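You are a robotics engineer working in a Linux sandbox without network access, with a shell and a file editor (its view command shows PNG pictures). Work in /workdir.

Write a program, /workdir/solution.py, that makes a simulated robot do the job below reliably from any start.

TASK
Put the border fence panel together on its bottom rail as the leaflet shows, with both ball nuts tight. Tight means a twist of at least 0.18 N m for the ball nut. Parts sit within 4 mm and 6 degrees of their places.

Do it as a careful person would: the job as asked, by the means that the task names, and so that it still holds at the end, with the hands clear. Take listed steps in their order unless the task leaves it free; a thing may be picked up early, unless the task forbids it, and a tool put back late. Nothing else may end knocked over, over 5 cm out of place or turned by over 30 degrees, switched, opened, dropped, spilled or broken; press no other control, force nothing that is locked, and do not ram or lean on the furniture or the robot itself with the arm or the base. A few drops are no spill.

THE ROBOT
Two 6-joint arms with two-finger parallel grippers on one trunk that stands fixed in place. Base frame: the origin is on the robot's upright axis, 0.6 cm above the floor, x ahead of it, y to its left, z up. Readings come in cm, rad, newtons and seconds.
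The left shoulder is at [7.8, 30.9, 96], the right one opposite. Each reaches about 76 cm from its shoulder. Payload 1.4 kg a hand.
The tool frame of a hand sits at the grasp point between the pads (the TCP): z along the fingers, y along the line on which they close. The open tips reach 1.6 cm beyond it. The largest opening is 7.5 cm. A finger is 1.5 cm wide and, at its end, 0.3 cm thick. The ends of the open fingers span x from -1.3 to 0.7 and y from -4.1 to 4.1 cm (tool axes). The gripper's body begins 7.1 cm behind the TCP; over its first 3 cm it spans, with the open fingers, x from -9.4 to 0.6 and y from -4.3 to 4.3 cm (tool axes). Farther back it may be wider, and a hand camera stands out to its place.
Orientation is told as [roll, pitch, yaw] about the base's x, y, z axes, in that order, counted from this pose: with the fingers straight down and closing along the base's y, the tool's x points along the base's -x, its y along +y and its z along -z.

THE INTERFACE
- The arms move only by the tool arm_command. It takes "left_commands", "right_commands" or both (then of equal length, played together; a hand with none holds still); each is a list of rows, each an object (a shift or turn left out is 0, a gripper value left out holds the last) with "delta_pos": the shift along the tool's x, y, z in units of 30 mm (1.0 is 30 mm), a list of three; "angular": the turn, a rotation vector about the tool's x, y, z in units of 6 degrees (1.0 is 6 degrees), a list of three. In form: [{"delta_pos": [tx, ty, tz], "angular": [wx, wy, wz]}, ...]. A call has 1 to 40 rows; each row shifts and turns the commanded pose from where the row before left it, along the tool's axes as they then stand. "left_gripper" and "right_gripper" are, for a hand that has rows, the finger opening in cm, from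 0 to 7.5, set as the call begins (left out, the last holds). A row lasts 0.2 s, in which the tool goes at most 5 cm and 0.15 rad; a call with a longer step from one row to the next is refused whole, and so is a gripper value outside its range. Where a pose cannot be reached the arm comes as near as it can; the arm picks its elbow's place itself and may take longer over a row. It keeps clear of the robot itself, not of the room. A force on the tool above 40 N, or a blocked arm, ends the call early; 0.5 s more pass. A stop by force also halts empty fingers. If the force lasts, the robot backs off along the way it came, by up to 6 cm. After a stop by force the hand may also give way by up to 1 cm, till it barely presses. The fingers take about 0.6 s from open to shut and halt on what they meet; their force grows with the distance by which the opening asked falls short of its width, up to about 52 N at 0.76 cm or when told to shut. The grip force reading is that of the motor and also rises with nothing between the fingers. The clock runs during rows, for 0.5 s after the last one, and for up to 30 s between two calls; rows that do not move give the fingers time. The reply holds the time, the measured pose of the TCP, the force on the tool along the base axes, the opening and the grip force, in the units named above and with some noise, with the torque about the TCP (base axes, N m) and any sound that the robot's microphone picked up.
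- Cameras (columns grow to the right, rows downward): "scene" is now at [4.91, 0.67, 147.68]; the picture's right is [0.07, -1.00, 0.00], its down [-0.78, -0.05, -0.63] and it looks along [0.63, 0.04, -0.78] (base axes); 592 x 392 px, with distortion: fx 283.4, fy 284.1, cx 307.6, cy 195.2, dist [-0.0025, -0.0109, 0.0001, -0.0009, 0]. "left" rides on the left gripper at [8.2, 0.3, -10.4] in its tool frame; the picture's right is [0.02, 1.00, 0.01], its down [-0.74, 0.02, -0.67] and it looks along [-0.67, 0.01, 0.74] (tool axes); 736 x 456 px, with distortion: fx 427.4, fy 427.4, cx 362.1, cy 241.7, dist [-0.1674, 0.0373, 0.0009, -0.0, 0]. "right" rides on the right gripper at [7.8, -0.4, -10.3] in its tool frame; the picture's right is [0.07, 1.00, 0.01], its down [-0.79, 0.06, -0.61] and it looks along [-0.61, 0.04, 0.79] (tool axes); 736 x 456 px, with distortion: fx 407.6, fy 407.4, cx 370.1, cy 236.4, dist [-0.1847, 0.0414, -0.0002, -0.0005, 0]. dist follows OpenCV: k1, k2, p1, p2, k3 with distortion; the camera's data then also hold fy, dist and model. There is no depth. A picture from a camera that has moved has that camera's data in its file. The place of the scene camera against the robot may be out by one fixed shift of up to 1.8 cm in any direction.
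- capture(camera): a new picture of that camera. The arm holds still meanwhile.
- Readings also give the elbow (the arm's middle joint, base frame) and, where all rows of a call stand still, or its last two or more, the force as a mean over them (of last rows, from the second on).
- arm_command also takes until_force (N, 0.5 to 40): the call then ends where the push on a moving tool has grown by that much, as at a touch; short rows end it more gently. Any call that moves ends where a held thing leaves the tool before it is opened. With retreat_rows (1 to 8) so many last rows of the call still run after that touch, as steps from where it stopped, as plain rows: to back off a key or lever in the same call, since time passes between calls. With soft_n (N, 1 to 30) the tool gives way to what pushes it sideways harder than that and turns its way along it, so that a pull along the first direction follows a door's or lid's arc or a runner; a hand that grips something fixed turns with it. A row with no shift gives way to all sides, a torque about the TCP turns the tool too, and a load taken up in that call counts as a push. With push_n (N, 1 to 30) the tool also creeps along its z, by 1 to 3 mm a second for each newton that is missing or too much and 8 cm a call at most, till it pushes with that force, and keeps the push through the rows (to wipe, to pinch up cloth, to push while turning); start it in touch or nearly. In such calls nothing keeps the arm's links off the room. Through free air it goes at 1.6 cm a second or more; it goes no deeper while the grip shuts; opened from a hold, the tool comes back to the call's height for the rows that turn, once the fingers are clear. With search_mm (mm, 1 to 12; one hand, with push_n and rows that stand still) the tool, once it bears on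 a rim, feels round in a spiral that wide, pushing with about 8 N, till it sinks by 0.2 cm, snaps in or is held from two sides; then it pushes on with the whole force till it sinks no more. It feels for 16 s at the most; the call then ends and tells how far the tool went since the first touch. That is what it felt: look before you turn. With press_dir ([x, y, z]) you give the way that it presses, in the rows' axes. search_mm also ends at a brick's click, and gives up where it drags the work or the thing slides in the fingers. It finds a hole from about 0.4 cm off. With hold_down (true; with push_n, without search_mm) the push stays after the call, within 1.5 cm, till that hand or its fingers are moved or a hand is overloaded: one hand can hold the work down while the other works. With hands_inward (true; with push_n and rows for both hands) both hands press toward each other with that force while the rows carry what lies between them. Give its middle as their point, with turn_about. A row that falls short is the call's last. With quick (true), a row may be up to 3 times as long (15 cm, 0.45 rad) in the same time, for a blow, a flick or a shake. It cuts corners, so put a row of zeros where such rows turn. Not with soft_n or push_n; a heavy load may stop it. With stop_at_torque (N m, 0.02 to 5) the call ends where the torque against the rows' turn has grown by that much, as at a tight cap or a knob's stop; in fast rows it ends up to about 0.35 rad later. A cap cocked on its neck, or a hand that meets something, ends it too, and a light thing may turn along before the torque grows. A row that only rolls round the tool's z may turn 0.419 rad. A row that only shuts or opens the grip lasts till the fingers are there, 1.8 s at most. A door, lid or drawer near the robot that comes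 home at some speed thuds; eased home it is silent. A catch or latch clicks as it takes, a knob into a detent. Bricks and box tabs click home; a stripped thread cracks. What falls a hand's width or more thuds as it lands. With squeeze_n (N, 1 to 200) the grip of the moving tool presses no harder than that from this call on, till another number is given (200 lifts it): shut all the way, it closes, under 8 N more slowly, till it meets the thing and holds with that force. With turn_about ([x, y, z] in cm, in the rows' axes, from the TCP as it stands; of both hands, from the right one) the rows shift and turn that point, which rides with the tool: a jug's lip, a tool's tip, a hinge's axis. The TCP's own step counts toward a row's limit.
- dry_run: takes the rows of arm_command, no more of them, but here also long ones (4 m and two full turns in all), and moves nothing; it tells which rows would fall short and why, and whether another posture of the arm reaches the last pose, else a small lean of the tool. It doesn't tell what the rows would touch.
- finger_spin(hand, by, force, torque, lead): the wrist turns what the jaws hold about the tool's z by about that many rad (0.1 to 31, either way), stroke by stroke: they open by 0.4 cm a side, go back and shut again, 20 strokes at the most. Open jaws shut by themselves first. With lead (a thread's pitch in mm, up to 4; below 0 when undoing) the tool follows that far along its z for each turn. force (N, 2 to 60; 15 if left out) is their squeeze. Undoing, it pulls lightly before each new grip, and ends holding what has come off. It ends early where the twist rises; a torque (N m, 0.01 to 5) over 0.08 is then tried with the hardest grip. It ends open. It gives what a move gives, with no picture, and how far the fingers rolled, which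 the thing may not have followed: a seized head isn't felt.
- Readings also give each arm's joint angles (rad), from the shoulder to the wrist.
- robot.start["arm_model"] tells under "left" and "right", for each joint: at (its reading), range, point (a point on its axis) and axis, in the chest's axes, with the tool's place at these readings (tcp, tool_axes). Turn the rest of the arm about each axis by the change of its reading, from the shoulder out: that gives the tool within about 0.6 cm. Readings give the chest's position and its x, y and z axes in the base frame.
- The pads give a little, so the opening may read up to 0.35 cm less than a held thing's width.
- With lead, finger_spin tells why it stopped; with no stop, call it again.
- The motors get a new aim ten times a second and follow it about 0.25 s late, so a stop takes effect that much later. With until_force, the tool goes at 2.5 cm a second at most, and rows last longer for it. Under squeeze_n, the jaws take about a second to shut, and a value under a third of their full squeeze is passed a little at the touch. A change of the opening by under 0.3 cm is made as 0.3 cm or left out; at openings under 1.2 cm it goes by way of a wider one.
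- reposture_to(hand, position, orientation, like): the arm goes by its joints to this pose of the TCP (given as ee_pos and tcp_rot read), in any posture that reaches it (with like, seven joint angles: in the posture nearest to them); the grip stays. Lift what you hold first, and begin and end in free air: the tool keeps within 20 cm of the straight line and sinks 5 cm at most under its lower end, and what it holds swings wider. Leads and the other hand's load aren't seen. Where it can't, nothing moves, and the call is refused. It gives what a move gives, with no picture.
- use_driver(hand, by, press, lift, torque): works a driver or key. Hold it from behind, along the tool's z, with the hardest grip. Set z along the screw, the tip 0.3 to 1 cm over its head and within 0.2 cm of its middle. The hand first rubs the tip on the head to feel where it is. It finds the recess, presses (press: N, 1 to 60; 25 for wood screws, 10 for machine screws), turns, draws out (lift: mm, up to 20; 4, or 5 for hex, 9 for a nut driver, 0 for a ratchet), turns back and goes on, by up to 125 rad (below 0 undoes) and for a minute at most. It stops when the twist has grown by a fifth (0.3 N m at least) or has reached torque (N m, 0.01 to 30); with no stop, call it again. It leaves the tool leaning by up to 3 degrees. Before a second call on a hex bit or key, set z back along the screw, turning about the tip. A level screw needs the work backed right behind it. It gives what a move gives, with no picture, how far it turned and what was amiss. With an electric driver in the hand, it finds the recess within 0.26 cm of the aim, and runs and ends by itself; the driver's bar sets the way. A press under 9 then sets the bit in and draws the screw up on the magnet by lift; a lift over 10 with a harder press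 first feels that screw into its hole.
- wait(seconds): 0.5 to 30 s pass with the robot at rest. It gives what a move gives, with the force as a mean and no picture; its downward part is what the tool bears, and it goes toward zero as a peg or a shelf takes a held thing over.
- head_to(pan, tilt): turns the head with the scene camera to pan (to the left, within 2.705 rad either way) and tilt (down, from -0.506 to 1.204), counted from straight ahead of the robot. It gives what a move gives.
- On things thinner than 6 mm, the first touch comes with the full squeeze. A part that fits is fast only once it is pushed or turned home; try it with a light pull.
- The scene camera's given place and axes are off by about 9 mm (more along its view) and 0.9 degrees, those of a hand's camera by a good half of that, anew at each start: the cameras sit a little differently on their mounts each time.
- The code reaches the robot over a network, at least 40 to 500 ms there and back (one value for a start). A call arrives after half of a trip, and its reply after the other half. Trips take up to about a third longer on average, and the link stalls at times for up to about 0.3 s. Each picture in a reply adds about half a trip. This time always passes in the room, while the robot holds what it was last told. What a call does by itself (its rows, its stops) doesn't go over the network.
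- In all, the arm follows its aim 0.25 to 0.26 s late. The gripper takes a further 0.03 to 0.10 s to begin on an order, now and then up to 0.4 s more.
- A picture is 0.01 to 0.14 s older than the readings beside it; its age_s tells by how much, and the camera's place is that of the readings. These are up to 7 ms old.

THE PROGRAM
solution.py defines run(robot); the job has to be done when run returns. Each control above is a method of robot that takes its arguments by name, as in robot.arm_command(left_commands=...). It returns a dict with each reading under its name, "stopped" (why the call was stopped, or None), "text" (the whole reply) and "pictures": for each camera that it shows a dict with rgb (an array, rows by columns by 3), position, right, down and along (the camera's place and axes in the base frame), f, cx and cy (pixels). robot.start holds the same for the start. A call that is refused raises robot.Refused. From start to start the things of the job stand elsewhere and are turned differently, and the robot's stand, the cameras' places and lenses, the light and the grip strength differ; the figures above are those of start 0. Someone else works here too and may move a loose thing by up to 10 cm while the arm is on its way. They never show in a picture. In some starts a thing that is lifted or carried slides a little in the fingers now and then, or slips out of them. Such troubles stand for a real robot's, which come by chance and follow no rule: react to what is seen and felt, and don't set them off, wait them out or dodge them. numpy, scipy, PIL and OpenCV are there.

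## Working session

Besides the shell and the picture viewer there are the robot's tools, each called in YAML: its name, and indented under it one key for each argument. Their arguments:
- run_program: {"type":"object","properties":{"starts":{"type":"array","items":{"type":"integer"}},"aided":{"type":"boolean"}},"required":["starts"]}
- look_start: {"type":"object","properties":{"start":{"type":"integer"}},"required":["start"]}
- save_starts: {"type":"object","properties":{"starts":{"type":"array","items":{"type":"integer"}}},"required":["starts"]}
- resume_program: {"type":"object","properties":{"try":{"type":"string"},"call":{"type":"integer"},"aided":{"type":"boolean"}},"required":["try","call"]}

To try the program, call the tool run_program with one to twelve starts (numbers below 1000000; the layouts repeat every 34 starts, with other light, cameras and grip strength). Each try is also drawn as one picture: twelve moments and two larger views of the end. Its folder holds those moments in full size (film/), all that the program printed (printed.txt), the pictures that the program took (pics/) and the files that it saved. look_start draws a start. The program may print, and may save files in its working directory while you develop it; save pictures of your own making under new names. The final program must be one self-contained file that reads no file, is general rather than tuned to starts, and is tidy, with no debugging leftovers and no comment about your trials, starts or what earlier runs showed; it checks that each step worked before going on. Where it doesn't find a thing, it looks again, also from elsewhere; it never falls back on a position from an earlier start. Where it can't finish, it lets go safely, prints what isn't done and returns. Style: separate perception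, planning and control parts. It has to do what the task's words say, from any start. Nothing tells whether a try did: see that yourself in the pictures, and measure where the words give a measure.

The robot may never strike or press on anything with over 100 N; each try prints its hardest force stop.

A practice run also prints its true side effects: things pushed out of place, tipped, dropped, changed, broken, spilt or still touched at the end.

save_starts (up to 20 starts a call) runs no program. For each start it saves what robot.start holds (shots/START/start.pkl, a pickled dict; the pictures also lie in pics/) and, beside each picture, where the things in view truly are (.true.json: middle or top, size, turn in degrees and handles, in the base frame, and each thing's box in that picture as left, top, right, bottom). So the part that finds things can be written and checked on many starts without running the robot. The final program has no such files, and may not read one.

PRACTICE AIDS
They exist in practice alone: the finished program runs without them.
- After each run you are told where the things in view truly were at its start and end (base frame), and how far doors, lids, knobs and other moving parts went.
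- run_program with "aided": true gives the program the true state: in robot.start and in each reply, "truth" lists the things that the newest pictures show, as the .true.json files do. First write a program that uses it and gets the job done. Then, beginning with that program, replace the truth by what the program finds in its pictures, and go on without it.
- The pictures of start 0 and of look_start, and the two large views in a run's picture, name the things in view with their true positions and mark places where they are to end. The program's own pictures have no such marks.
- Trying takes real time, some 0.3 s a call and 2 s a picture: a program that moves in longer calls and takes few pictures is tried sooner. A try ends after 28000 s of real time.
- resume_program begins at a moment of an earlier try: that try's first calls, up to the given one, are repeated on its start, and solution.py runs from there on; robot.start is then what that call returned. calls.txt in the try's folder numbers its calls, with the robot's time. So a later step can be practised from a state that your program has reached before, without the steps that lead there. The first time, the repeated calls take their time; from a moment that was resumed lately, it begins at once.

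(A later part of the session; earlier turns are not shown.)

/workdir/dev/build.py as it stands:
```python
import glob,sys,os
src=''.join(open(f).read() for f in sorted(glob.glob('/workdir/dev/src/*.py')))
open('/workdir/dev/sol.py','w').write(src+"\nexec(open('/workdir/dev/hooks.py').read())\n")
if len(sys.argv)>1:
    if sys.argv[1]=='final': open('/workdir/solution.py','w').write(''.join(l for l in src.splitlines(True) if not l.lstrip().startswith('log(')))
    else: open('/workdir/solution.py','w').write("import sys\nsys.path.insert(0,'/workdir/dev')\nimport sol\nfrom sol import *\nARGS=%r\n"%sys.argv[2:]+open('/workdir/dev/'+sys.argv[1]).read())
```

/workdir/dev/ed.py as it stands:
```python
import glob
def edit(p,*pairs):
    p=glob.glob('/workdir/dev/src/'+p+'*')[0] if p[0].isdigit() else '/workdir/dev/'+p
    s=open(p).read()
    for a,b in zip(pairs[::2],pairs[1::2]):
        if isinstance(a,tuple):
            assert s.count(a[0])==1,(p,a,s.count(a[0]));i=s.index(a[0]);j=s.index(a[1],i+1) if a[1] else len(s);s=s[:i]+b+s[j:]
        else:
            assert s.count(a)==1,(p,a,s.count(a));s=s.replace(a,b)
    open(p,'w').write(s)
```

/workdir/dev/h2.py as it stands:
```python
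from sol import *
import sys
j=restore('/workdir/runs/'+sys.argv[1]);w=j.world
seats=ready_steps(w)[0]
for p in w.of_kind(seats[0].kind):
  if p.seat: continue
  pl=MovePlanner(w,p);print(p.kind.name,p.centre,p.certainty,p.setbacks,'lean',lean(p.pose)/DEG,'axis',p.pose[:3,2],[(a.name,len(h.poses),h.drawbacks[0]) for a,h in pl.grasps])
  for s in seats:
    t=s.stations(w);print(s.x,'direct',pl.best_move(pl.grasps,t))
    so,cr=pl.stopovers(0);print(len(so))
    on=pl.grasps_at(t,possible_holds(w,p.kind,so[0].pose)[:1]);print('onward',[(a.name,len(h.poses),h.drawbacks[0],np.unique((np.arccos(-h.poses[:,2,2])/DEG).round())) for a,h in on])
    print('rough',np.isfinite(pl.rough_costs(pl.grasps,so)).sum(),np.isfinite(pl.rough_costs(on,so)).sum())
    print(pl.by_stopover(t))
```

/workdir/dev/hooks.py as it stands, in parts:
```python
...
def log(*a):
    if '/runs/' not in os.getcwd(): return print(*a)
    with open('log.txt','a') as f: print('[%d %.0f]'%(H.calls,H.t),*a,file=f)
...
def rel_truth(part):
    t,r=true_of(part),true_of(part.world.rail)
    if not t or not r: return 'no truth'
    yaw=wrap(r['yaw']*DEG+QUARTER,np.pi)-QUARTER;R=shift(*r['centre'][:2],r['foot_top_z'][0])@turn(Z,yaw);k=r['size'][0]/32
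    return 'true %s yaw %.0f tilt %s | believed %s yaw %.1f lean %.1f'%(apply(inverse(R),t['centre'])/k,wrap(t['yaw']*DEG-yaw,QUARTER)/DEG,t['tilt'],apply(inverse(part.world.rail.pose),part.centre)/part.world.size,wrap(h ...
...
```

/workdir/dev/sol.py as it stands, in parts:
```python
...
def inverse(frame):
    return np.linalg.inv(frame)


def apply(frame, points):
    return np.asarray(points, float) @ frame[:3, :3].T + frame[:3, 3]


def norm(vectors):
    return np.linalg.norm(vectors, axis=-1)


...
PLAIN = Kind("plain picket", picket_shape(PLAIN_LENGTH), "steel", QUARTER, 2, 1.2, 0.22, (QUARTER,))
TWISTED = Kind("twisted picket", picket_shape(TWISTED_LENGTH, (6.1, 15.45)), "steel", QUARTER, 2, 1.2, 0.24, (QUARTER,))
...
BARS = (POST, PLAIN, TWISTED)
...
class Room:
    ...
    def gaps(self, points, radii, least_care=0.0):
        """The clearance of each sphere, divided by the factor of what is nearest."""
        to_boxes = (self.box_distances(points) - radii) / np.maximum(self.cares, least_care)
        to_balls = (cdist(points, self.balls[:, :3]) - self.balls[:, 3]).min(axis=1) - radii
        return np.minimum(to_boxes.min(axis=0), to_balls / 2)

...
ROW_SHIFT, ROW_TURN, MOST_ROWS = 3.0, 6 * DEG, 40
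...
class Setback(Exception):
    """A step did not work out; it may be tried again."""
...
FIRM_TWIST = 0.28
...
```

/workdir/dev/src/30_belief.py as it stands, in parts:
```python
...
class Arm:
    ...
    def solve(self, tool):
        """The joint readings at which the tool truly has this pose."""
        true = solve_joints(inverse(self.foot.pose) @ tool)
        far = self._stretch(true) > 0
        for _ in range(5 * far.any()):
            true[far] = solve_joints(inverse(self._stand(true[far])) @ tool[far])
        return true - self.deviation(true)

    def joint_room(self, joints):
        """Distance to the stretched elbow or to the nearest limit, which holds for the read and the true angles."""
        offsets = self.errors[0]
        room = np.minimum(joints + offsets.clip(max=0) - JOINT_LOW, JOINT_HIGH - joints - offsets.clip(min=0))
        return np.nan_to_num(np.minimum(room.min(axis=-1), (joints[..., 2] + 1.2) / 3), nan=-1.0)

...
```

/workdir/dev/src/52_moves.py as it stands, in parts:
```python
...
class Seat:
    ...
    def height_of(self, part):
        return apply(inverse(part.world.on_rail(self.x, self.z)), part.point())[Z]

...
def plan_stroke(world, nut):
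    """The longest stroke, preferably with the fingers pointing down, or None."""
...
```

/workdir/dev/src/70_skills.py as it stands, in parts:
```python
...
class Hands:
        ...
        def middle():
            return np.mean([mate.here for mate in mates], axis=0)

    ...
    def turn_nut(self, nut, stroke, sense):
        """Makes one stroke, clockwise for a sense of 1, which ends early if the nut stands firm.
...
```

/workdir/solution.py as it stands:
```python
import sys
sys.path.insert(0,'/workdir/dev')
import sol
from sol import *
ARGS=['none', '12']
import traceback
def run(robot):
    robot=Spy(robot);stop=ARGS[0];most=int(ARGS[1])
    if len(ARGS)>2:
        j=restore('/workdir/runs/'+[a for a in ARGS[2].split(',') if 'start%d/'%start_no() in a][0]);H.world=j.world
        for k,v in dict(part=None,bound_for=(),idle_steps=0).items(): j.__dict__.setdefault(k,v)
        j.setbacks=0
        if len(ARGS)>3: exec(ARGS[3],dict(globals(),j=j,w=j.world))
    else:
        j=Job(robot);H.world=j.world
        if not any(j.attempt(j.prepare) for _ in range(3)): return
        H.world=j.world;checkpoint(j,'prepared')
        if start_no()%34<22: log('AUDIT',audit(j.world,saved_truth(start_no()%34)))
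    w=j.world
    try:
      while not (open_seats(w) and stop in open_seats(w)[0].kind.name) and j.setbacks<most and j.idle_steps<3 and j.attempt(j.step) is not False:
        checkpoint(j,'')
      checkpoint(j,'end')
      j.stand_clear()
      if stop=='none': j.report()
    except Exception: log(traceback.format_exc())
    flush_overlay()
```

```bash
cd /workdir/dev; export OMP_NUM_THREADS=1; python3 - <<'E'
from ed import edit
edit('70','''        A picket that misses the rail's hole may have missed its shoe too, and has to begin anew."""
''','''        A bar that is pressed deep into its hole swings in the fingers, and so seems to stand a little beside it."""
''','''range(1 if part.kind in (PLAIN, TWISTED) and mates[0].base is self.world.rail else 4)''','range(4)',
'''            return gaps[:, Z].max() < -entry and norm(gaps[:, :2]).max() < play
''','''            depth = -gaps[:, Z].max()
            return depth > entry and norm(gaps[:, :2]).max() < play + np.clip(depth - 1, 0, 0.6) * (part.kind in BARS)
''','''                log('doubt', mates[0].doubt, rel_truth(part))
''','''                log('doubt', mates[0].doubt, rel_truth(part))
            if attempt and part.kind in (PLAIN, TWISTED) and norm((middle() - mates[0].there)[:2]) > 1.5:
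                raise Setback(f"the {part.kind.name} has missed its shoe")
''')
E
python3 build.py; python3 h2.py 046_start9/ck_566.pkl | tail -12 | cut -c1-200; for s in 45 13; do grep -B7 -A6 "not come tight" ../runs/046_start$s/log.txt | grep -v pic| cut -c1-170; echo; done; grep -B6 -A2 "cannot reach" ../runs/046_start{8,36}/log.txt | cut -d/ -f3- | cut -c1-190 | sed 's/log.txt//'
```

```text
ball nut [ 63.79 -37.38  75.13] 2 0 lean 108.8096734268871 axis [ 0.8   0.5  -0.32] [('right', 3, np.float64(1.5056261616655453)), ('right', 5, np.float64(2.020775589719846))]
14.0 direct None
150
onward [('left', 120, np.float64(0.26230872788544857), array([40., 46., 52., 58., 64.])), ('right', 120, np.float64(1.2786712636089861e-05), array([16., 22., 28., 34., 40.]))]
rough 0 150
Move(part=<sol.Part object at 0x7f779edff800>, arm=<sol.Arm object at 0x7f77b2f6a710>, hold=array([[ 0.74, -0.19,  0.64, -0.26],
       [ 0.44,  0.86, -0.26,  0.1 ],
       [-0.5 ,  0.47,  0.73,  2.45],
       [ 0.  ,  0.  ,  0.  ,  1.  ]]), opening=np.float64(4.8839213930113985), target=Station(pose=array([[ -0.04,   0.99,   0.13,  40.72],
       [  0.32,   0.13,  -0.94, -51.95],
       [ -0.95,   0.  ,  -0.32,  75.99],
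       [  0.  ,   0.  ,   0.  ,   1.  ]]), rise=3.0, seat=None, drawback=0.0), cost=np.float64(3.593104795947665), seats=(), is_shove=False)
[714 1358] !! arm_command stopped in row 5 (left hand): the held thing left the tool; the commanded pose is now the measured one stopped in row 5 (left hand): the held th
[715 1359]    stroke 0.81 -0.01 -0.02 h -0.02 no truth
[721 1369] !! arm_command stopped in row 6 (left hand): the held thing left the tool; the commanded pose is now the measured one stopped in row 6 (left hand): the held th
[722 1370]    stroke 0.81 0.02 0.01 h -0.01 no truth
[727 1374] SETBACK the ball nut does not come tight
[727 1374] CHECKPOINT  real 2354s
[733 1379]    settle 2 0.54 [0.13 0.25 0.09] -> [-0.11 -0.06  0.01] F [-6.2  2.2 -4.3]
[735 1382]    settle 1 0.82 [-0.13 -0.04 -0.31] -> [-0.09 -0.02 -0.04] F [-2.3  0.4  1.1]

[800 1725]    stroke 0.95 -0.03 0.02 h -0.09 true [13.94 -0.02 20.19] yaw -40 tilt 0 | believed [-13.93   0.03  20.05] yaw 6.0 lean 0.9
[806 1735]    stroke 0.00 0.63 0.03 h -0.07 true [-14.05  -0.16  20.19] yaw -11 tilt 0 | believed [-14.     0.    20.06] yaw 6.0 lean 0.8
[812 1746] !! arm_command stopped in row 4 (left hand): the held thing left the tool; the commanded pose is now the measured one stopped in row 4 (left hand): the held th
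[813 1748]    stroke 0.95 0.03 -0.01 h -0.06 true [-14.05  -0.26  20.19] yaw -11 tilt 0 | believed [-14.01   0.03  20.07] yaw 6.0 lean 0.6
[818 1755] SETBACK the ball nut does not come tight
[818 1755] CHECKPOINT  real 2842s
[822 1760]    settle 0 0.91 [0.07 0.16 0.13] -> [0.07 0.16 0.13] F [-3.74  1.13 -2.3 ]
[823 1763]    settle 0 0.84 [0.08 0.01 0.07] -> [0.08 0.01 0.07] F [ 4.7 -1.3  2.3]

046_start8/-[422 855] doubt 0.08762968586585929 no truth
046_start8/-[422 855] pic 103 right d0.11/0.27 po:0.66/1 nu:0.90/2 pu:0.91/4 pl:0.86/4 tw:0.93/3
046_start8/-[423 856]    settle 1 0.99 [-0.24  0.05 -0.34] -> [ 0.04 -0.08  0.09] F [-6.8 -7.1 -3.1]
046_start8/-[425 858]    depth [0.48 0.59 0.11] [ 2.57 11.68 21.33 23.17 -7.25 -7.48]
046_start8/-[425 858] pic 104 right d0.07/0.12 po:0.77/3 nu:0.90/1 pu:0.87/7 pl:0.76/2 tw:0.89/8
046_start8/-[428 866]    depth [-0.08  0.02 -0.26] [ 1.79  9.05 19.6  30.8  -9.97  3.31]
046_start8/:[428 866] SETBACK the right arm cannot reach that far
046_start8/-[428 866] pic 105 right d0.07/0.11 po:0.74/4 nu:0.95/3 pu:0.88/5 pl:0.83/6 tw:0.77/8
046_start8/-[429 868] CHECKPOINT  real 1444s
--
046_start8/-[442 886] pic 109 right d0.12/0.27 po:0.74/1 nu:0.90/1 pu:0.87/1 pl:0.86/4 tw:0.79/10
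046_start8/-[445 891] doubt 0.030379916335596092 no truth
046_start8/-[445 891] pic 110 left d0.06/0.15 bo:0.87/1 po:0.74/3 nu:0.80/4 ba:0.76/8 pu:0.76/5 pl:0.76/1 tw:0.72/1
046_start8/-[446 893]    settle 1 0.99 [ 0.14 -0.07 -0.58] -> [ 0.06 -0.04 -0.06] F [-3.7 -4.4 -0.8]
046_start8/-[448 895]    depth [-0.07  0.1  -0.22] [  0.27  21.78   9.01  -0.55  -2.9  -11.77]
046_start8/-[448 895] pic 111 left d0.02/0.08 bo:0.84/1 po:0.91/6 nu:0.76/2 ba:0.78/6 pu:0.73/2 !pl:0.66/0 !tw:0.64/0
046_start8/:[449 898] SETBACK the right arm cannot reach that far
046_start8/-[450 899] CHECKPOINT  real 1509s
046_start8/-[450 899] MOVE ball nut right [43.58 25.02 96.55] cost 7.9 hold [-0.34  0.02  2.74] tilt 65 open 4.4 [ 38.54 -45.38  75.72]
--
046_start36/-[112 228]    settle 0 0.75 [0.08 0.07 0.17] -> [0.08 0.07 0.17] F [-0.22 -0.26  1.95]
046_start36/-[112 228] pic 31 left d0.15/0.21 bo:0.90/8 sh:0.88/4 ba:0.85/4 pl:0.80/0 tw:0.87/2 po:0.82/1 sh:0.97/1
046_start36/-[114 231]    settle 1 1.02 [-0.37  0.13 -0.21] -> [-0.05  0.07 -0.07] F [-4.2 -0.6  1.2]
046_start36/-[119 236] pic 32 left d0.06/0.19 bo:0.90/5 sh:0.91/1 ba:0.89/6 !po:0.66/3 pl:0.86/0 tw:0.95/2 sh:1.00/0
046_start36/-[119 236] CHECKPOINT  real 438s
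046_start36/-[119 236] MOVE picket shoe left [59.46 28.4  79.23] cost 0.8 hold [-0.01 -0.57  1.82] tilt 34 open 3.9 -2.8
046_start36/:[121 246] SETBACK the left arm cannot reach that far
046_start36/-[121 246] CHECKPOINT  real 451s
046_start36/-[121 246] MOVE picket shoe left [ 50.67 -13.23  80.52] cost 0.8 hold [-0.01 -0.57  1.82] tilt 34 open 3.9 -2.8
```

```bash
cd /workdir/dev; ./R 046_start45 690 760 'pic|settle' 120; ./J 046_start45 698 722; ./R 046_start13 785 850 'pic|settle' 120; grep -c "held thing left" ../runs/04[246]*/log.txt | grep -v ":0"
```

```text
[693 1325] !! arm_command stopped in row 6 (left hand): the held thing left the tool; the commanded pose is now the meas
[694 1326]    stroke 0.81 -0.01 0.0 h -0.03 no truth
[695 1326] pic 149 left d0.13/0.14 bo:1.00/1 pu:0.78/7 nu:0.88/2
[701 1337]    stroke 0.81 0.39 0.11 h -0.01 no truth
[702 1337] pic 150 left d0.04/0.13 bo:0.99/0 !pu:0.66/14 nu:0.92/1
[707 1347] !! arm_command stopped in row 5 (left hand): the held thing left the tool; the commanded pose is now the meas
[708 1348]    stroke 0.81 0.0 0.03 h -0.05 no truth
[709 1348] pic 151 left d0.14/0.14 bo:0.97/3 pu:0.79/6 nu:0.93/1
[714 1358] !! arm_command stopped in row 5 (left hand): the held thing left the tool; the commanded pose is now the meas
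[715 1359]    stroke 0.81 -0.01 -0.02 h -0.02 no truth
[716 1359] pic 152 left d0.06/0.13 bo:1.00/0 pu:0.82/6 nu:0.97/0
[721 1369] !! arm_command stopped in row 6 (left hand): the held thing left the tool; the commanded pose is now the meas
[722 1370]    stroke 0.81 0.02 0.01 h -0.01 no truth
[723 1370] pic 153 left d0.07/0.13 bo:1.00/0 pu:0.75/3 nu:0.86/2
[727 1374] SETBACK the ball nut does not come tight
[727 1374] pic 154 left d0.08/0.11 bo:1.00/2 nu:0.97/3 ba:0.94/2 pu:0.84/8 po:0.81/2 tw:0.84/1 !sh:0.62/0 po:0.91/2 pl:0
[727 1374] CHECKPOINT  real 2354s
[728 1374] pic 155 scene  !bo:0.92/3 !ba:0.90/1 !bo:0.96/0 !fi:0.89/0 !fi:0.84/0 !fi:0.73/0 !nu:0.98/0 !fi:0.88/0
[731 1377] pic 156 left d0.05/0.06 bo:1.00/3 nu:0.95/2 pu:0.86/6 po:0.97/0 tw:0.85/2 !sh:0.63/0 po:0.93/1 pl:0.86/1 !sh:
[733 1379]    settle 2 0.54 [0.13 0.25 0.09] -> [-0.11 -0.06  0.01] F [-6.2  2.2 -4.3]
[735 1382]    settle 1 0.82 [-0.13 -0.04 -0.31] -> [-0.09 -0.02 -0.04] F [-2.3  0.4  1.1]
[740 1392] !! arm_command stopped in row 6 (left hand): the held thing left the tool; the commanded pose is now the meas
[741 1393]    stroke 0.95 -0.03 -0.02 h -0.04 no truth
[742 1393] pic 157 left d0.05/0.13 bo:1.00/0 pu:0.79/2 nu:0.86/1
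[747 1404] !! arm_command stopped in row 4 (left hand): the held thing left the tool; the commanded pose is now the meas
[748 1405]    stroke 0.95 -0.01 0.04 h -0.05 no truth
[749 1405] pic 158 left d0.14/0.13 bo:0.98/2 pu:0.83/7 nu:0.99/2
[754 1415] !! arm_command stopped in row 4 (left hand): the held thing left the tool; the commanded pose is now the meas
[755 1416]    stroke 0.95 -0.02 -0.01 h -0.04 no truth
[756 1416] pic 159 left d0.09/0.13 bo:0.99/2 pu:0.83/4 nu:0.99/1
698 l 2.85 -0.413 0.913 -0.878 1.363 0.384 -1.182 | 0 4 10 -3 8 -2 | F 2 -1 1
699 l 2.85 -0.386 0.753 -0.584 1.031 0.206 -0.515 | 1 -19 14 -10 -15 40 | F 7 -4 -1
700 l 2.85 -0.350 0.745 -0.563 1.005 -0.104 0.278 | 4 8 -5 14 -16 41 | F -1 -0 -2
701 l 5.17 -0.349 0.750 -0.578 1.026 -0.112 0.312 | 3 2 9 -7 -9 7 | F -4 1 -1
703 l 5.17 -0.413 0.915 -0.886 1.365 0.386 -1.178 | -2 2 10 -9 6 -4 | F -10 6 -3
704 l 2.85 -0.414 0.921 -0.885 1.363 0.384 -1.178 | -2 3 1 2 9 -6 | F -2 2 0
705 l 2.85 -0.415 0.921 -0.885 1.363 0.386 -1.178 | -2 3 1 2 8 -6 | F -5 4 0
706 l 2.77 -0.387 0.758 -0.579 1.005 0.211 -0.508 | 0 -26 13 14 -20 34 | F 9 -4 1
707 l 0.0 -0.365 0.732 -0.546 0.915 -0.054 0.112 | 0 0 0 0 0 0 | F -1 0 1
708 l 5.17 -0.365 0.732 -0.546 0.925 -0.054 0.112 | 0 1 0 -10 0 0 | F -2 0 -1
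710 l 5.17 -0.410 0.906 -0.868 1.356 0.386 -1.171 | -4 12 -9 2 6 -11 | F -0 -0 -0
711 l 2.85 -0.411 0.917 -0.881 1.361 0.386 -1.180 | -2 2 7 0 8 2 | F -3 2 -0
712 l 2.85 -0.411 0.917 -0.881 1.361 0.386 -1.178 | -2 2 7 0 8 0 | F -6 4 0
713 l 2.7 -0.384 0.750 -0.567 0.994 0.213 -0.510 | 0 -18 1 25 -22 37 | F 3 -2 1
714 l 0.0 -0.367 0.728 -0.535 0.899 -0.022 0.038 | 0 0 0 0 0 0 | F 0 -0 0
715 l 5.17 -0.368 0.728 -0.536 0.899 -0.023 0.038 | 1 0 0 0 0 0 | F 1 -0 0
717 l 5.17 -0.410 0.902 -0.859 1.354 0.382 -1.175 | -5 15 -17 3 10 -8 | F -5 4 -2
718 l 2.81 -0.413 0.909 -0.862 1.352 0.384 -1.180 | -1 6 -4 8 6 -1 | F -3 2 -0
719 l 2.81 -0.413 0.909 -0.862 1.351 0.384 -1.180 | -1 7 -5 9 6 -1 | F -6 3 0
720 l 2.81 -0.385 0.761 -0.584 1.013 0.211 -0.513 | 0 -30 18 7 -20 40 | F 11 -6 1
721 l 0.0 -0.360 0.739 -0.564 0.942 -0.131 0.311 | 0 0 0 0 0 0 | F 0 -0 1
722 l 5.17 -0.361 0.740 -0.564 0.942 -0.131 0.311 | 1 0 0 0 0 0 | F 0 -0 -0
[785 1688] pic 162 left d0.03/0.11 bo:0.84/2 pu:0.77/20 nu:0.89/1
[793 1708]    stroke 2.57 0.62 0.05 h -0.07 no truth
[794 1708] pic 163 left d0.07/0.11 bo:0.88/3 !pu:0.61/0 nu:0.94/0
[799 1723] !! arm_command stopped in row 4 (left hand): the held thing left the tool; the commanded pose is now the meas
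[800 1725]    stroke 0.95 -0.03 0.02 h -0.09 true [13.94 -0.02 20.19] yaw -40 tilt 0 | believed [-13.93   0.03  20.05] y
[801 1725] pic 164 left d0.12/0.11 bo:0.79/4 pu:0.90/40 nu:0.79/2
[806 1735]    stroke 0.00 0.63 0.03 h -0.07 true [-14.05  -0.16  20.19] yaw -11 tilt 0 | believed [-14.     0.    20.06]
[807 1735] pic 165 left d0.13/0.10 bo:0.93/1 pu:0.90/52 nu:0.93/2
[812 1746] !! arm_command stopped in row 4 (left hand): the held thing left the tool; the commanded pose is now the meas
[813 1748]    stroke 0.95 0.03 -0.01 h -0.06 true [-14.05  -0.26  20.19] yaw -11 tilt 0 | believed [-14.01   0.03  20.07
[814 1748] pic 166 left d0.11/0.10 bo:0.79/8 pu:0.80/11 nu:0.80/3
[818 1755] SETBACK the ball nut does not come tight
[818 1755] pic 167 left d0.03/0.10 bo:0.95/6 nu:0.88/7 !pu:0.62/18 pl:0.79/1
[818 1755] CHECKPOINT  real 2842s
[819 1755] pic 168 scene  !bo:0.88/15 !ba:0.71/1 !bo:0.94/11 !fi:0.84/1 !fi:0.88/1 !fi:0.94/0 !fi:0.79/1
[822 1760]    settle 0 0.91 [0.07 0.16 0.13] -> [0.07 0.16 0.13] F [-3.74  1.13 -2.3 ]
[822 1760] pic 169 left d0.02/0.08 bo:0.89/2 nu:0.88/4 !pu:0.74/39 pl:0.86/0
[823 1763]    settle 0 0.84 [0.08 0.01 0.07] -> [0.08 0.01 0.07] F [ 4.7 -1.3  2.3]
[828 1771]    stroke 0.00 0.66 0.06 h 0.05 no truth
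[829 1771] pic 170 left d0.07/0.10 bo:0.95/6 pu:0.87/46 nu:0.92/4
[834 1780]    stroke 0.00 0.61 0.04 h 0.04 no truth
[835 1780] pic 171 left d0.02/0.09 bo:0.94/17 pu:0.88/48 nu:0.87/2
[837 1785] CHECKPOINT  real 2889s
[838 1785] MOVE bud finial left [ 29.4  -16.65  76.82] cost 0.0 hold [-0.16  0.    1.86] tilt 16 open 3.7 -8.4
[838 1785] pic 172 scene  !bo:0.86/13 !ba:0.69/1 !bo:0.95/1 !fi:0.86/1 !fi:0.87/1 !fi:0.95/0 !fi:0.79/1
[841 1795] pic 173 left d0.11/0.15 bo:0.74/5 fi:0.82/3 po:0.95/7 fi:0.79/3 fi:0.81/4 fi:0.94/0
[842 1797]    settle 1 0.88 [-0.44  0.09 -0.02] -> [-0.09 -0.09  0.16] F [ 2.  -3.3  0.2]
[844 1801]    settle 1 0.72 [-0.04 -0.45  0.13] -> [-0.04  0.07  0.04] F [-4.2  9.8  1.6]
[849 1807] pic 174 left d0.10/0.13 bo:0.74/5 fi:0.82/3 po:1.00/8 fi:0.76/9 fi:0.83/5
[849 1807] CHECKPOINT  real 2913s
[849 1807] MOVE bud finial left [ 29.53 -16.79  80.08] cost 0.0 hold [0.06 0.02 1.97] tilt 18 open 3.3 -8.4
../runs/042_start17/log.txt:4
../runs/042_start47/log.txt:1
../runs/044_start38/log.txt:1
../runs/044_start5/log.txt:1
../runs/044_start6/log.txt:5
../runs/046_start13/log.txt:3
../runs/046_start44/log.txt:2
../runs/046_start45/log.txt:7
../runs/046_start55/log.txt:1
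```

```bash
cd /workdir/dev; ./R 046_start8 395 520 'pic|settle|CHECK|doubt|depth' 170; ./R 046_start36 105 135 'pic|CHECK|doubt' 170;  ./J 046_start36 119 124
```

```text
[395 807]    depth [ 0.02  0.04 -0.82] [ 0.03  0.07 -0.84] [ 1.77 13.91  1.16 -1.57 -7.23  6.59]
[395 807] pic 95 right d0.00/0.06 pl:1.00/0 pl:0.84/0 pu:0.92/1 tw:0.82/0 tw:0.91/0 po:0.97/5 po:0.92/10
[397 809] pic 96 left d0.05/0.09 pu:0.83/34 tw:0.89/5
[398 809] doubt 0.06706326154189433 true [-0.11 -0.08 20.37] yaw 0 tilt 0 | believed [-0.1   0.01 20.3 ] yaw -0.0 lean 0.2
[398 809]    settle 0 0.99 [ 0.05 -0.06 -0.18] -> [ 0.05 -0.06 -0.18] F [ 3.  -0.8 -4.5]
[398 809] pic 97 right d0.00/0.06 po:0.95/4 po:0.91/10 pu:0.92/2 pl:1.00/0 pl:0.84/0 tw:0.82/0 tw:0.91/0
[400 812]    depth [-0.04  0.09 -0.91] [-0.09  0.09 -0.89] [ 2.16 13.72  1.06 -5.13  9.08 -4.27]
[400 812] pic 98 right d0.00/0.06 po:0.99/1 po:0.89/4 pu:0.91/3 pl:1.00/0 pl:0.84/0 tw:0.80/0 tw:0.89/0
[406 820] PUT punched top rail (0, np.float64(0.26)) true [-0.09  0.02 17.68] yaw 0 tilt 0 | believed [-0.    0.07 17.67] yaw 0.1 lean 0.4
[406 820] pic 99 left d0.12/0.25 bo:0.96/1 pu:0.82/2 pl:0.92/8 tw:0.79/1 !po:0.62/3
[406 820] CHECKPOINT  real 1372s
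[407 820] MOVE ball nut right [ 31.8  -35.05  76.47] cost 2.3 hold [-0.37  0.02  2.92] tilt 69 open 4.9 -14.0
[407 820] pic 100 scene  !bo:0.85/5 !ba:0.69/2 !bo:1.00/1 !fi:0.88/0 !fi:0.86/0 !fi:0.89/0 !fi:0.88/0 !nu:0.96/1
[410 828]    settle 0 0.71 [-0.03  0.04 -0.14] -> [-0.03  0.04 -0.14] F [ 3.18  0.04 -0.56]
[410 828] pic 101 right d0.08/0.22 bo:0.99/1 nu:0.96/1 fi:0.97/7 fi:0.96/5
[412 832]    settle 1 0.68 [ 0.1   0.03 -0.08] -> [0.05 0.02 0.06] F [ 0.9 -1.   1.4]
[417 837] pic 102 right d0.03/0.18 bo:0.98/0 nu:0.98/2 fi:0.95/8
[417 837] CHECKPOINT  real 1390s
[417 837] MOVE ball nut right [ 31.63 -34.94  79.84] cost 2.5 hold [-0.34  0.03  2.82] tilt 68 open 4.4 -14.0
[422 855] doubt 0.08762968586585929 no truth
[422 855] pic 103 right d0.11/0.27 po:0.66/1 nu:0.90/2 pu:0.91/4 pl:0.86/4 tw:0.93/3
[423 856]    settle 1 0.99 [-0.24  0.05 -0.34] -> [ 0.04 -0.08  0.09] F [-6.8 -7.1 -3.1]
[425 858]    depth [0.48 0.59 0.11] [ 2.57 11.68 21.33 23.17 -7.25 -7.48]
[425 858] pic 104 right d0.07/0.12 po:0.77/3 nu:0.90/1 pu:0.87/7 pl:0.76/2 tw:0.89/8
[428 866]    depth [-0.08  0.02 -0.26] [ 1.79  9.05 19.6  30.8  -9.97  3.31]
[428 866] SETBACK the right arm cannot reach that far
[428 866] pic 105 right d0.07/0.11 po:0.74/4 nu:0.95/3 pu:0.88/5 pl:0.83/6 tw:0.77/8
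[429 868] CHECKPOINT  real 1444s
[429 868] MOVE ball nut right [43.75 24.9  98.15] cost 2.4 hold [-0.34  0.02  2.79] tilt 66 open 4.4 -14.0
[433 872] doubt 0.08422063339504827 no truth
[433 872] pic 106 right d0.07/0.13 po:0.66/4 nu:0.89/1 pu:0.87/3 pl:0.77/2 tw:0.76/5
[434 874]    settle 1 0.61 [ 0.11 -0.1   0.04] -> [ 0.03 -0.03  0.1 ] F [ 2.8  3.9 -0.4]
[436 876]    depth [0.01 0.31 0.15] [-4.1  22.36 17.29 -0.13  1.21 -7.78]
[436 876] pic 107 right d0.05/0.08 po:0.78/5 nu:0.92/0 pu:0.88/7 pl:0.80/3 tw:0.80/4
[439 883]    depth [-0.03  0.2   0.16] [  1.28   8.    25.98  42.91 -17.29   5.86]
[439 883] pic 108 right d0.07/0.09 po:0.80/4 nu:0.94/0 pu:0.92/5 pl:0.80/3 tw:0.73/1
[442 886] pic 109 right d0.12/0.27 po:0.74/1 nu:0.90/1 pu:0.87/1 pl:0.86/4 tw:0.79/10
[445 891] doubt 0.030379916335596092 no truth
[445 891] pic 110 left d0.06/0.15 bo:0.87/1 po:0.74/3 nu:0.80/4 ba:0.76/8 pu:0.76/5 pl:0.76/1 tw:0.72/1
[446 893]    settle 1 0.99 [ 0.14 -0.07 -0.58] -> [ 0.06 -0.04 -0.06] F [-3.7 -4.4 -0.8]
[448 895]    depth [-0.07  0.1  -0.22] [  0.27  21.78   9.01  -0.55  -2.9  -11.77]
[448 895] pic 111 left d0.02/0.08 bo:0.84/1 po:0.91/6 nu:0.76/2 ba:0.78/6 pu:0.73/2 !pl:0.66/0 !tw:0.64/0
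[449 898] SETBACK the right arm cannot reach that far
[450 899] CHECKPOINT  real 1509s
[450 899] MOVE ball nut right [43.58 25.02 96.55] cost 7.9 hold [-0.34  0.02  2.74] tilt 65 open 4.4 [ 38.54 -45.38  75.72]
[453 910] pic 112 right d0.00/0.19 nu:0.97/1
[454 912]    settle 0 0.97 [-0.14 -0.18  0.17] -> [-0.14 -0.18  0.17] F [ 1.2  0.6 -0.1]
[459 918] PUT ball nut None no truth
[459 918] pic 113 right d0.02/0.19 nu:1.00/10
[459 918] CHECKPOINT  real 1530s
[460 918] MOVE ball nut right [ 40.24 -46.57  75.99] cost 0.8 hold [-0.4  -0.    2.82] tilt 84 open 4.2 14.0
[460 918] pic 114 scene  !bo:0.82/4 !ba:0.76/2 !bo:1.00/1 !fi:0.81/0 !fi:0.88/0 !fi:0.92/0 !fi:0.89/0 !nu:0.78/1 !nu:0.76/1
[463 922]    settle 0 0.86 [ 0.08 -0.16  0.12] -> [ 0.08 -0.16  0.12] F [ 4.56 -3.04 -0.78]
[463 922] pic 115 right d0.01/0.19 nu:1.00/0
[465 926]    settle 1 0.69 [-0.03 -0.12 -0.06] -> [ 0.01 -0.07 -0.05] F [-1.1  0.3  2. ]
[470 931] pic 116 right d0.00/0.19 nu:0.99/2
[470 931] CHECKPOINT  real 1544s
[470 931] MOVE ball nut right [ 40.31 -46.59  79.2 ] cost 0.1 hold [-0.49  0.03  2.78] tilt 84 open 4.3 14.0
[474 940] doubt 0.09428991193703057 no truth
[474 940] pic 117 right d0.06/0.16 po:0.66/3 nu:0.84/2 pu:0.78/21 pl:0.75/1 pl:0.98/4 tw:0.77/1 tw:0.84/4 po:0.75/0
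[475 942]    settle 1 0.49 [-0.15 -0.05 -0.22] -> [-0.02  0.02 -0.04] F [0.2 0.4 1.3]
[478 944]    depth [ 0.01 -0.02 -0.32] [ -2.69  19.15  14.73 -14.39   9.84   3.9 ]
[478 944] pic 118 right d0.03/0.10 po:0.88/6 nu:0.81/2 pu:0.84/19 pl:0.72/1 pl:0.83/4 !tw:0.66/2 tw:0.77/9 po:0.77/0
[484 954] PUT ball nut (14.0, np.float64(0.65)) no truth
[484 954] pic 119 right d0.11/0.29 nu:0.92/2 pu:0.82/1 pl:0.80/4 tw:0.98/2
[484 954] CHECKPOINT  real 1582s
[485 954] pic 120 scene  !bo:0.89/1 !ba:0.76/2 !bo:0.99/1 !fi:0.66/0 !fi:0.92/0 !nu:0.78/1
[488 962] pic 121 right d0.08/0.18 bo:0.99/1 nu:0.92/6 pu:0.89/9 pl:0.95/4 pl:0.88/6 tw:0.90/1 tw:0.89/3
[491 965]    settle 3 0.94 [-0.27 -0.03 -0.33] -> [ 0.   -0.09  0.08] F [6.2 5.3 2.9]
[495 970]    settle 3 1.16 [ 0.05 -0.12  0.03] -> [-0.07  0.03  0.12] F [-0.9  0.3 -2.2]
[500 983]    stroke 2.29 0.08 0.01 h 0.80 true [13.97  0.07 20.95] yaw -5 tilt 0 | believed [14.03  0.02 20.91] yaw -23.8 lean 0.2
[501 983] pic 122 right d0.11/0.16 pu:0.84/9 nu:0.92/5
[506 996]    stroke 2.29 0.13 0.0 h 0.79 true [13.95 -0.02 20.85] yaw -39 tilt 0 | believed [14.    0.02 20.89] yaw -23.8 lean 0.5
[507 996] pic 123 right d0.05/0.15 pu:0.86/8 nu:0.89/3
[512 1009]    stroke 2.29 0.13 0.0 h 0.76 true [13.95 -0.02 20.85] yaw 17 tilt 0 | believed [13.99  0.01 20.86] yaw -23.8 lean 0.6
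[513 1009] pic 124 right d0.08/0.14 pu:0.88/3 nu:0.88/2
[518 1023]    stroke 2.29 0.07 -0.01 h 0.72 true [13.97  0.07 20.85] yaw -17 tilt 0 | believed [13.98 -0.   20.82] yaw -23.8 lean 0.7
[519 1023] pic 125 right d0.08/0.14 pu:0.85/3 nu:0.92/2
[108 222] PUT picket shoe (-8.4, np.float64(0.36)) true [-8.49 -0.03  4.52] yaw 0 tilt 0 | believed [-8.46 -0.09  4.49] yaw 0.2 lean 0.4
[108 222] pic 29 left d0.12/0.28 bo:0.94/3 sh:0.95/4 ba:0.95/4 pu:0.99/3 pl:0.95/11 tw:0.88/3 fi:0.87/3 sh:0.86/1
[108 222] CHECKPOINT  real 419s
[109 222] MOVE picket shoe left [59.56 28.24 75.7 ] cost 0.8 hold [ 0.   -0.7   1.79] tilt 34 open 4.5 -2.8
[109 222] pic 30 scene  !bo:0.97/4 !ba:0.73/0 !bo:0.83/13 !pu:0.92/3 !po:0.48/0 !pl:0.96/0 !pl:0.75/0 !tw:0.94/1 !tw:0.94/2 !fi:0.82/1 !nu:0.98/0 !fi:0.90/0 !po:0.89/0 !s
[112 228]    settle 0 0.75 [0.08 0.07 0.17] -> [0.08 0.07 0.17] F [-0.22 -0.26  1.95]
[112 228] pic 31 left d0.15/0.21 bo:0.90/8 sh:0.88/4 ba:0.85/4 pl:0.80/0 tw:0.87/2 po:0.82/1 sh:0.97/1
[114 231]    settle 1 1.02 [-0.37  0.13 -0.21] -> [-0.05  0.07 -0.07] F [-4.2 -0.6  1.2]
[119 236] pic 32 left d0.06/0.19 bo:0.90/5 sh:0.91/1 ba:0.89/6 !po:0.66/3 pl:0.86/0 tw:0.95/2 sh:1.00/0
[119 236] CHECKPOINT  real 438s
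[119 236] MOVE picket shoe left [59.46 28.4  79.23] cost 0.8 hold [-0.01 -0.57  1.82] tilt 34 open 3.9 -2.8
[121 246] SETBACK the left arm cannot reach that far
[121 246] CHECKPOINT  real 451s
[121 246] MOVE picket shoe left [ 50.67 -13.23  80.52] cost 0.8 hold [-0.01 -0.57  1.82] tilt 34 open 3.9 -2.8
[124 248] pic 33 left d0.83/0.26 bo:0.93/12 sh:0.86/1 ba:0.95/3 pu:0.92/19 pl:0.86/9 !fi:0.42/7 sh:0.98/3 sh:0.93/11
[127 254] pic 34 right d0.24/0.17 bo:0.98/9 sh:0.83/6 sh:0.85/3 fi:0.89/7
[129 257]    settle 2 0.46 [ 0.26  0.52 -0.87] -> [ 0.01  0.01 -0.05] F [-3.9  3.1  0. ]
[134 262] PUT picket shoe (-2.8, np.float64(0.31)) true [-2.81 -0.04  4.52] yaw -1 tilt 0 | believed [-2.84 -0.09  4.5 ] yaw -0.4 lean 0.4
[134 262] pic 35 left d0.24/0.26 bo:0.90/3 sh:0.97/4 ba:0.93/3 pu:0.97/6 pl:0.93/15 tw:0.86/2 fi:0.89/2 sh:0.99/7 sh:0.89/6
[134 262] CHECKPOINT  real 481s
[135 262] MOVE picket shoe right [ 72.   -11.74  74.8 ] cost 2.4 hold [ 0.78 -0.45  1.65] tilt 46 open 4.7 2.8
[135 262] pic 36 scene  !bo:0.89/4 !ba:0.65/1 !bo:0.82/0 !pu:0.92/4 !po:0.75/0 !pl:0.89/0 !pl:0.76/0 !tw:0.97/2 !tw:0.92/1 !fi:0.87/0 !fi:0.83/1 !fi:0.89/0 !po:0.91/1 !sh
120 r 7.49 -0.904 -0.449 0.158 1.089 0.019 -0.007 | 0 -8 -18 18 -23 12 | F 3 0 0
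121 l 2.73 -0.803 1.278 -1.061 0.796 0.134 -0.209 | 3 -36 73 -42 -6 -5 | F 5 -6 -0
122 l 2.73 -0.795 1.261 -1.028 0.792 0.131 -0.208 | 3 -53 59 -40 -4 6 | F 5 -6 -2
123 l 2.73 -0.791 1.258 -0.971 0.731 0.129 -0.206 | 0 -38 43 -32 -3 6 | F 4 -5 -1
```

```bash
cd /workdir/dev; export OMP_NUM_THREADS=1; python3 - <<'E'
from ed import edit
edit('60','''        """Goes through the tool poses while a point that rides on the tool pushes with these forces (N)."""
        riding, way = apply(inverse(arm.pose), point), arm.solve(tools)
        if arm.joint_room(way).min() < -0.02:
            raise Setback(f"the {arm.name} arm cannot reach that far")
''','''        """Goes through the tool poses that it can reach, while a point that rides on the tool pushes with these forces (N)."""
        riding, way = apply(inverse(arm.pose), point), arm.solve(tools)
        reached = arm.joint_room(way) > -0.02
        if reached.mean() < 0.6:
            raise Setback(f"the {arm.name} arm cannot reach that far")
        way, tools, forces = way[reached], tools[reached], np.broadcast_to(forces, (len(way), 3))[reached]
''','(levers * np.broadcast_to(forces, (len(way), 3))[..., None])','(levers * forces[..., None])')
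edit('70','FIRM_TWIST = 0.28','FIRM_TWIST = 0.25','''    def turn_nut(self, nut, stroke, sense):
        """Makes one stroke, clockwise for a sense of 1, which ends early if the nut stands firm.
''','''    def turn_nut(self, nut, stroke, sense, rows):
        """Makes one stroke, clockwise for a sense of 1, and feels after so many rows whether the nut stands firm.
''','len(way) // 7 + 1 if nut.seat.height_of(nut) < 0.35 else 1','len(way) // rows + 1',
'''        stroke, firm = plan_stroke(self.world, nut), 0
''','''        stroke, twists, firm = plan_stroke(self.world, nut), [], 0
''','''            firm = (firm + 1) * (self.turn_nut(nut, stroke, 1) > FIRM_TWIST)
''','''            rows = 3 if firm or heights[-1] < 0.1 else 7 if heights[-1] < 0.35 else MOST_ROWS
            twists.append(self.turn_nut(nut, stroke, 1, rows))
            firm = sum(twist > FIRM_TWIST for twist in twists[-3:])
''','self.turn_nut(nut, stroke, -1)','self.turn_nut(nut, stroke, -1, MOST_ROWS)')
E
python3 build.py; for s in 55 46; do grep -B7 -A2 "not come up" ../runs/046_start$s/log.txt | grep -v "CHECK\|scene"| cut -c1-150; echo; done;  grep -B12 -A12 "not sit right" ../runs/046_start44/log.txt | grep -v "CHECK\|scene\|settle"| cut -c1-170
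```

```text
[354 1058] pic 102 left d0.05/0.28 bo:0.92/1 sh:0.94/2 pu:0.85/8 sh:0.98/1 fi:0.71/3 fi:0.82/2 sh:1.00/0 sh:0.95/2
[355 1058] MOVE plain picket left [54.59  6.57 84.99] cost 0.0 hold [ 0.   -0.26 14.31] tilt 40 open 2.8 -8.4
[358 1065] pic 104 left d0.03/0.16 pl:0.87/2 tw:0.91/5 !tw:0.69/9 !po:0.65/13 pl:0.82/0
[359 1067]    settle 1 0.44 [ 0.01 -0.85  0.21] -> [ 0.02 -0.09 -0.07] F [-6.1  4.8 -2.8]
[362 1071]    settle 2 0.76 [ 0.13  0.28 -0.08] -> [ 0.04  0.05 -0.07] F [-3.8  2.6 -0.4]
[370 1080] SETBACK the plain picket does not come up
[371 1080] MOVE plain picket left [57.12 23.81 84.98] cost 0.0 hold [ 0.   -0.29 14.28] tilt 46 open 2.8 -8.4
--
[442 1188] pic 120 right d0.06/0.27 pl:0.93/2 pl:0.92/6 fi:0.91/2 !sh:0.51/13 sh:1.00/3
[443 1188] MOVE twisted picket left [56.61 17.76 85.96] cost 0.1 hold [ 0.   -0.32 17.06] tilt 52 open 2.8 -2.8
[446 1195] pic 122 left d0.16/0.26 tw:0.81/9 !tw:0.79/39 !po:0.69/26
[447 1196]    settle 1 0.93 [ 0.12  0.13 -0.04] -> [ 0.14  0.17 -0.09] F [-3.6  0.5 -0.2]
[449 1200]    settle 1 1.00 [ 0.07 -0.08  0.09] -> [-0.05 -0.03 -0.11] F [-4.1  1.  -1.1]
[456 1208] SETBACK the twisted picket does not come up
[457 1208] MOVE twisted picket left [55.73 12.   85.89] cost 0.1 hold [-0.   -0.32 17.06] tilt 52 open 2.8 -2.8

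[296 538] pic 72 left d0.11/0.27 bo:0.99/1 pl:0.88/2 ba:0.94/3 tw:0.94/4 sh:0.99/2 sh:0.98/10 sh:0.90/8
[297 538] MOVE plain picket left [60.67 29.62 85.44] cost 1.0 hold [ 0.   -0.38 17.14] tilt 70 open 2.8 8.4
[300 546] pic 74 left d0.06/0.19 pl:0.78/2 po:0.84/7 tw:0.88/18
[301 548]    settle 1 0.70 [ 0.3  -0.97 -0.04] -> [ 0.12 -0.1   0.07] F [-3.3  1.3 -0.2]
[305 553]    settle 3 0.46 [0.11 0.11 0.12] -> [ 0.02 -0.04  0.01] F [-1.9  1.   0.8]
[313 562] SETBACK the plain picket does not come up
[314 562] MOVE plain picket left [60.19 29.58 85.44] cost 1.1 hold [ 0.   -0.38 17.14] tilt 70 open 2.8 8.4
[317 566] pic 76 left d0.14/0.18 pl:0.85/0 !po:0.33/4 tw:0.83/10
[320 569]    settle 3 1.58 [-0.06 -0.3  -0.12] -> [ 0.06 -0.15 -0.06] F [ 0.5  0.3 -1.2]
[322 572]    settle 1 0.99 [ 0.1  -0.08  0.15] -> [-0.04 -0.09  0.08] F [-4.9  0.3  0.7]
[329 580] SETBACK the plain picket does not come up
[330 580] MOVE plain picket left [59.64 29.69 85.44] cost 1.1 hold [ 0.   -0.38 17.14] tilt 70 open 2.8 8.4

[324 560] pic 75 left d0.23/0.26 bo:0.98/2 po:0.84/4 ba:0.79/26 po:0.94/3
[335 572] pic 76 left d0.04/0.16 bo:1.00/1 po:0.97/1 ba:0.79/6 po:0.89/17
[335 572] MOVE end post left [38.48 39.06 91.56] cost 0.0 hold [-0.   -0.21 13.43] tilt 41 open 3.2 -14.0
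[338 576] pic 77 left d0.04/0.14 po:0.93/1 tw:0.83/1 tw:0.90/6 pl:0.98/3
[341 581] pic 78 right d0.05/0.16 bo:0.97/1 po:0.99/4 tw:0.85/1 tw:0.91/2 pl:0.96/1 sh:0.93/10 sh:0.79/4
[343 588]    depth [-0.1  -0.03 -0.16] [ 1.35 34.48 16.45 66.02 19.28 12.8 ]
[344 593]    depth [-0.09 -0.16 -0.82] [  5.22  17.77   9.43  33.91 -15.15  10.91]
[350 600] PUT end post (-14.0, np.float64(1.31)) true [-13.98   0.05  10.14] yaw 0 tilt 0 | believed [-14.05  -0.12   9.81] yaw -0.4 lean 0.2
[350 600] pic 79 left d0.03/0.29 bo:0.98/0 po:0.91/4 ba:0.86/2 tw:0.90/4 tw:0.85/12 pl:0.90/1 sh:0.79/1 sh:0.99/5
[353 603] SETBACK the end post does not sit right
[353 603] pic 80 right d0.05/0.17 bo:1.00/0 po:0.82/2 tw:0.80/4 pl:0.90/3 sh:0.94/0
[354 603] MOVE end post left [47.55 16.55 84.34] cost 0.1 hold [-0.   -0.36 10.83] tilt 64 open 3.6 -14.0
[358 614] pic 82 left d0.03/0.14 po:0.82/2 tw:0.93/15 tw:0.83/6 pl:0.99/2 pl:0.93/0 sh:0.99/2 sh:0.96/1 sh:0.93/2
[369 626] pic 83 left d0.06/0.14 po:0.88/0 tw:0.97/2 tw:0.89/6 pl:0.84/1
[369 626] MOVE end post left [47.27 16.63 91.6 ] cost 0.0 hold [-0.   -0.36 10.83] tilt 65 open 3.2 -14.0
[371 627] pic 84 left d0.04/0.09 po:0.94/0 tw:0.99/5 tw:0.88/5 pl:0.85/0
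[374 634] pic 85 right d0.03/0.15 bo:1.00/0 po:0.80/5 tw:0.87/3 tw:0.93/0 pl:0.91/5 pl:0.92/1 sh:0.88/1 sh:0.91/0
```

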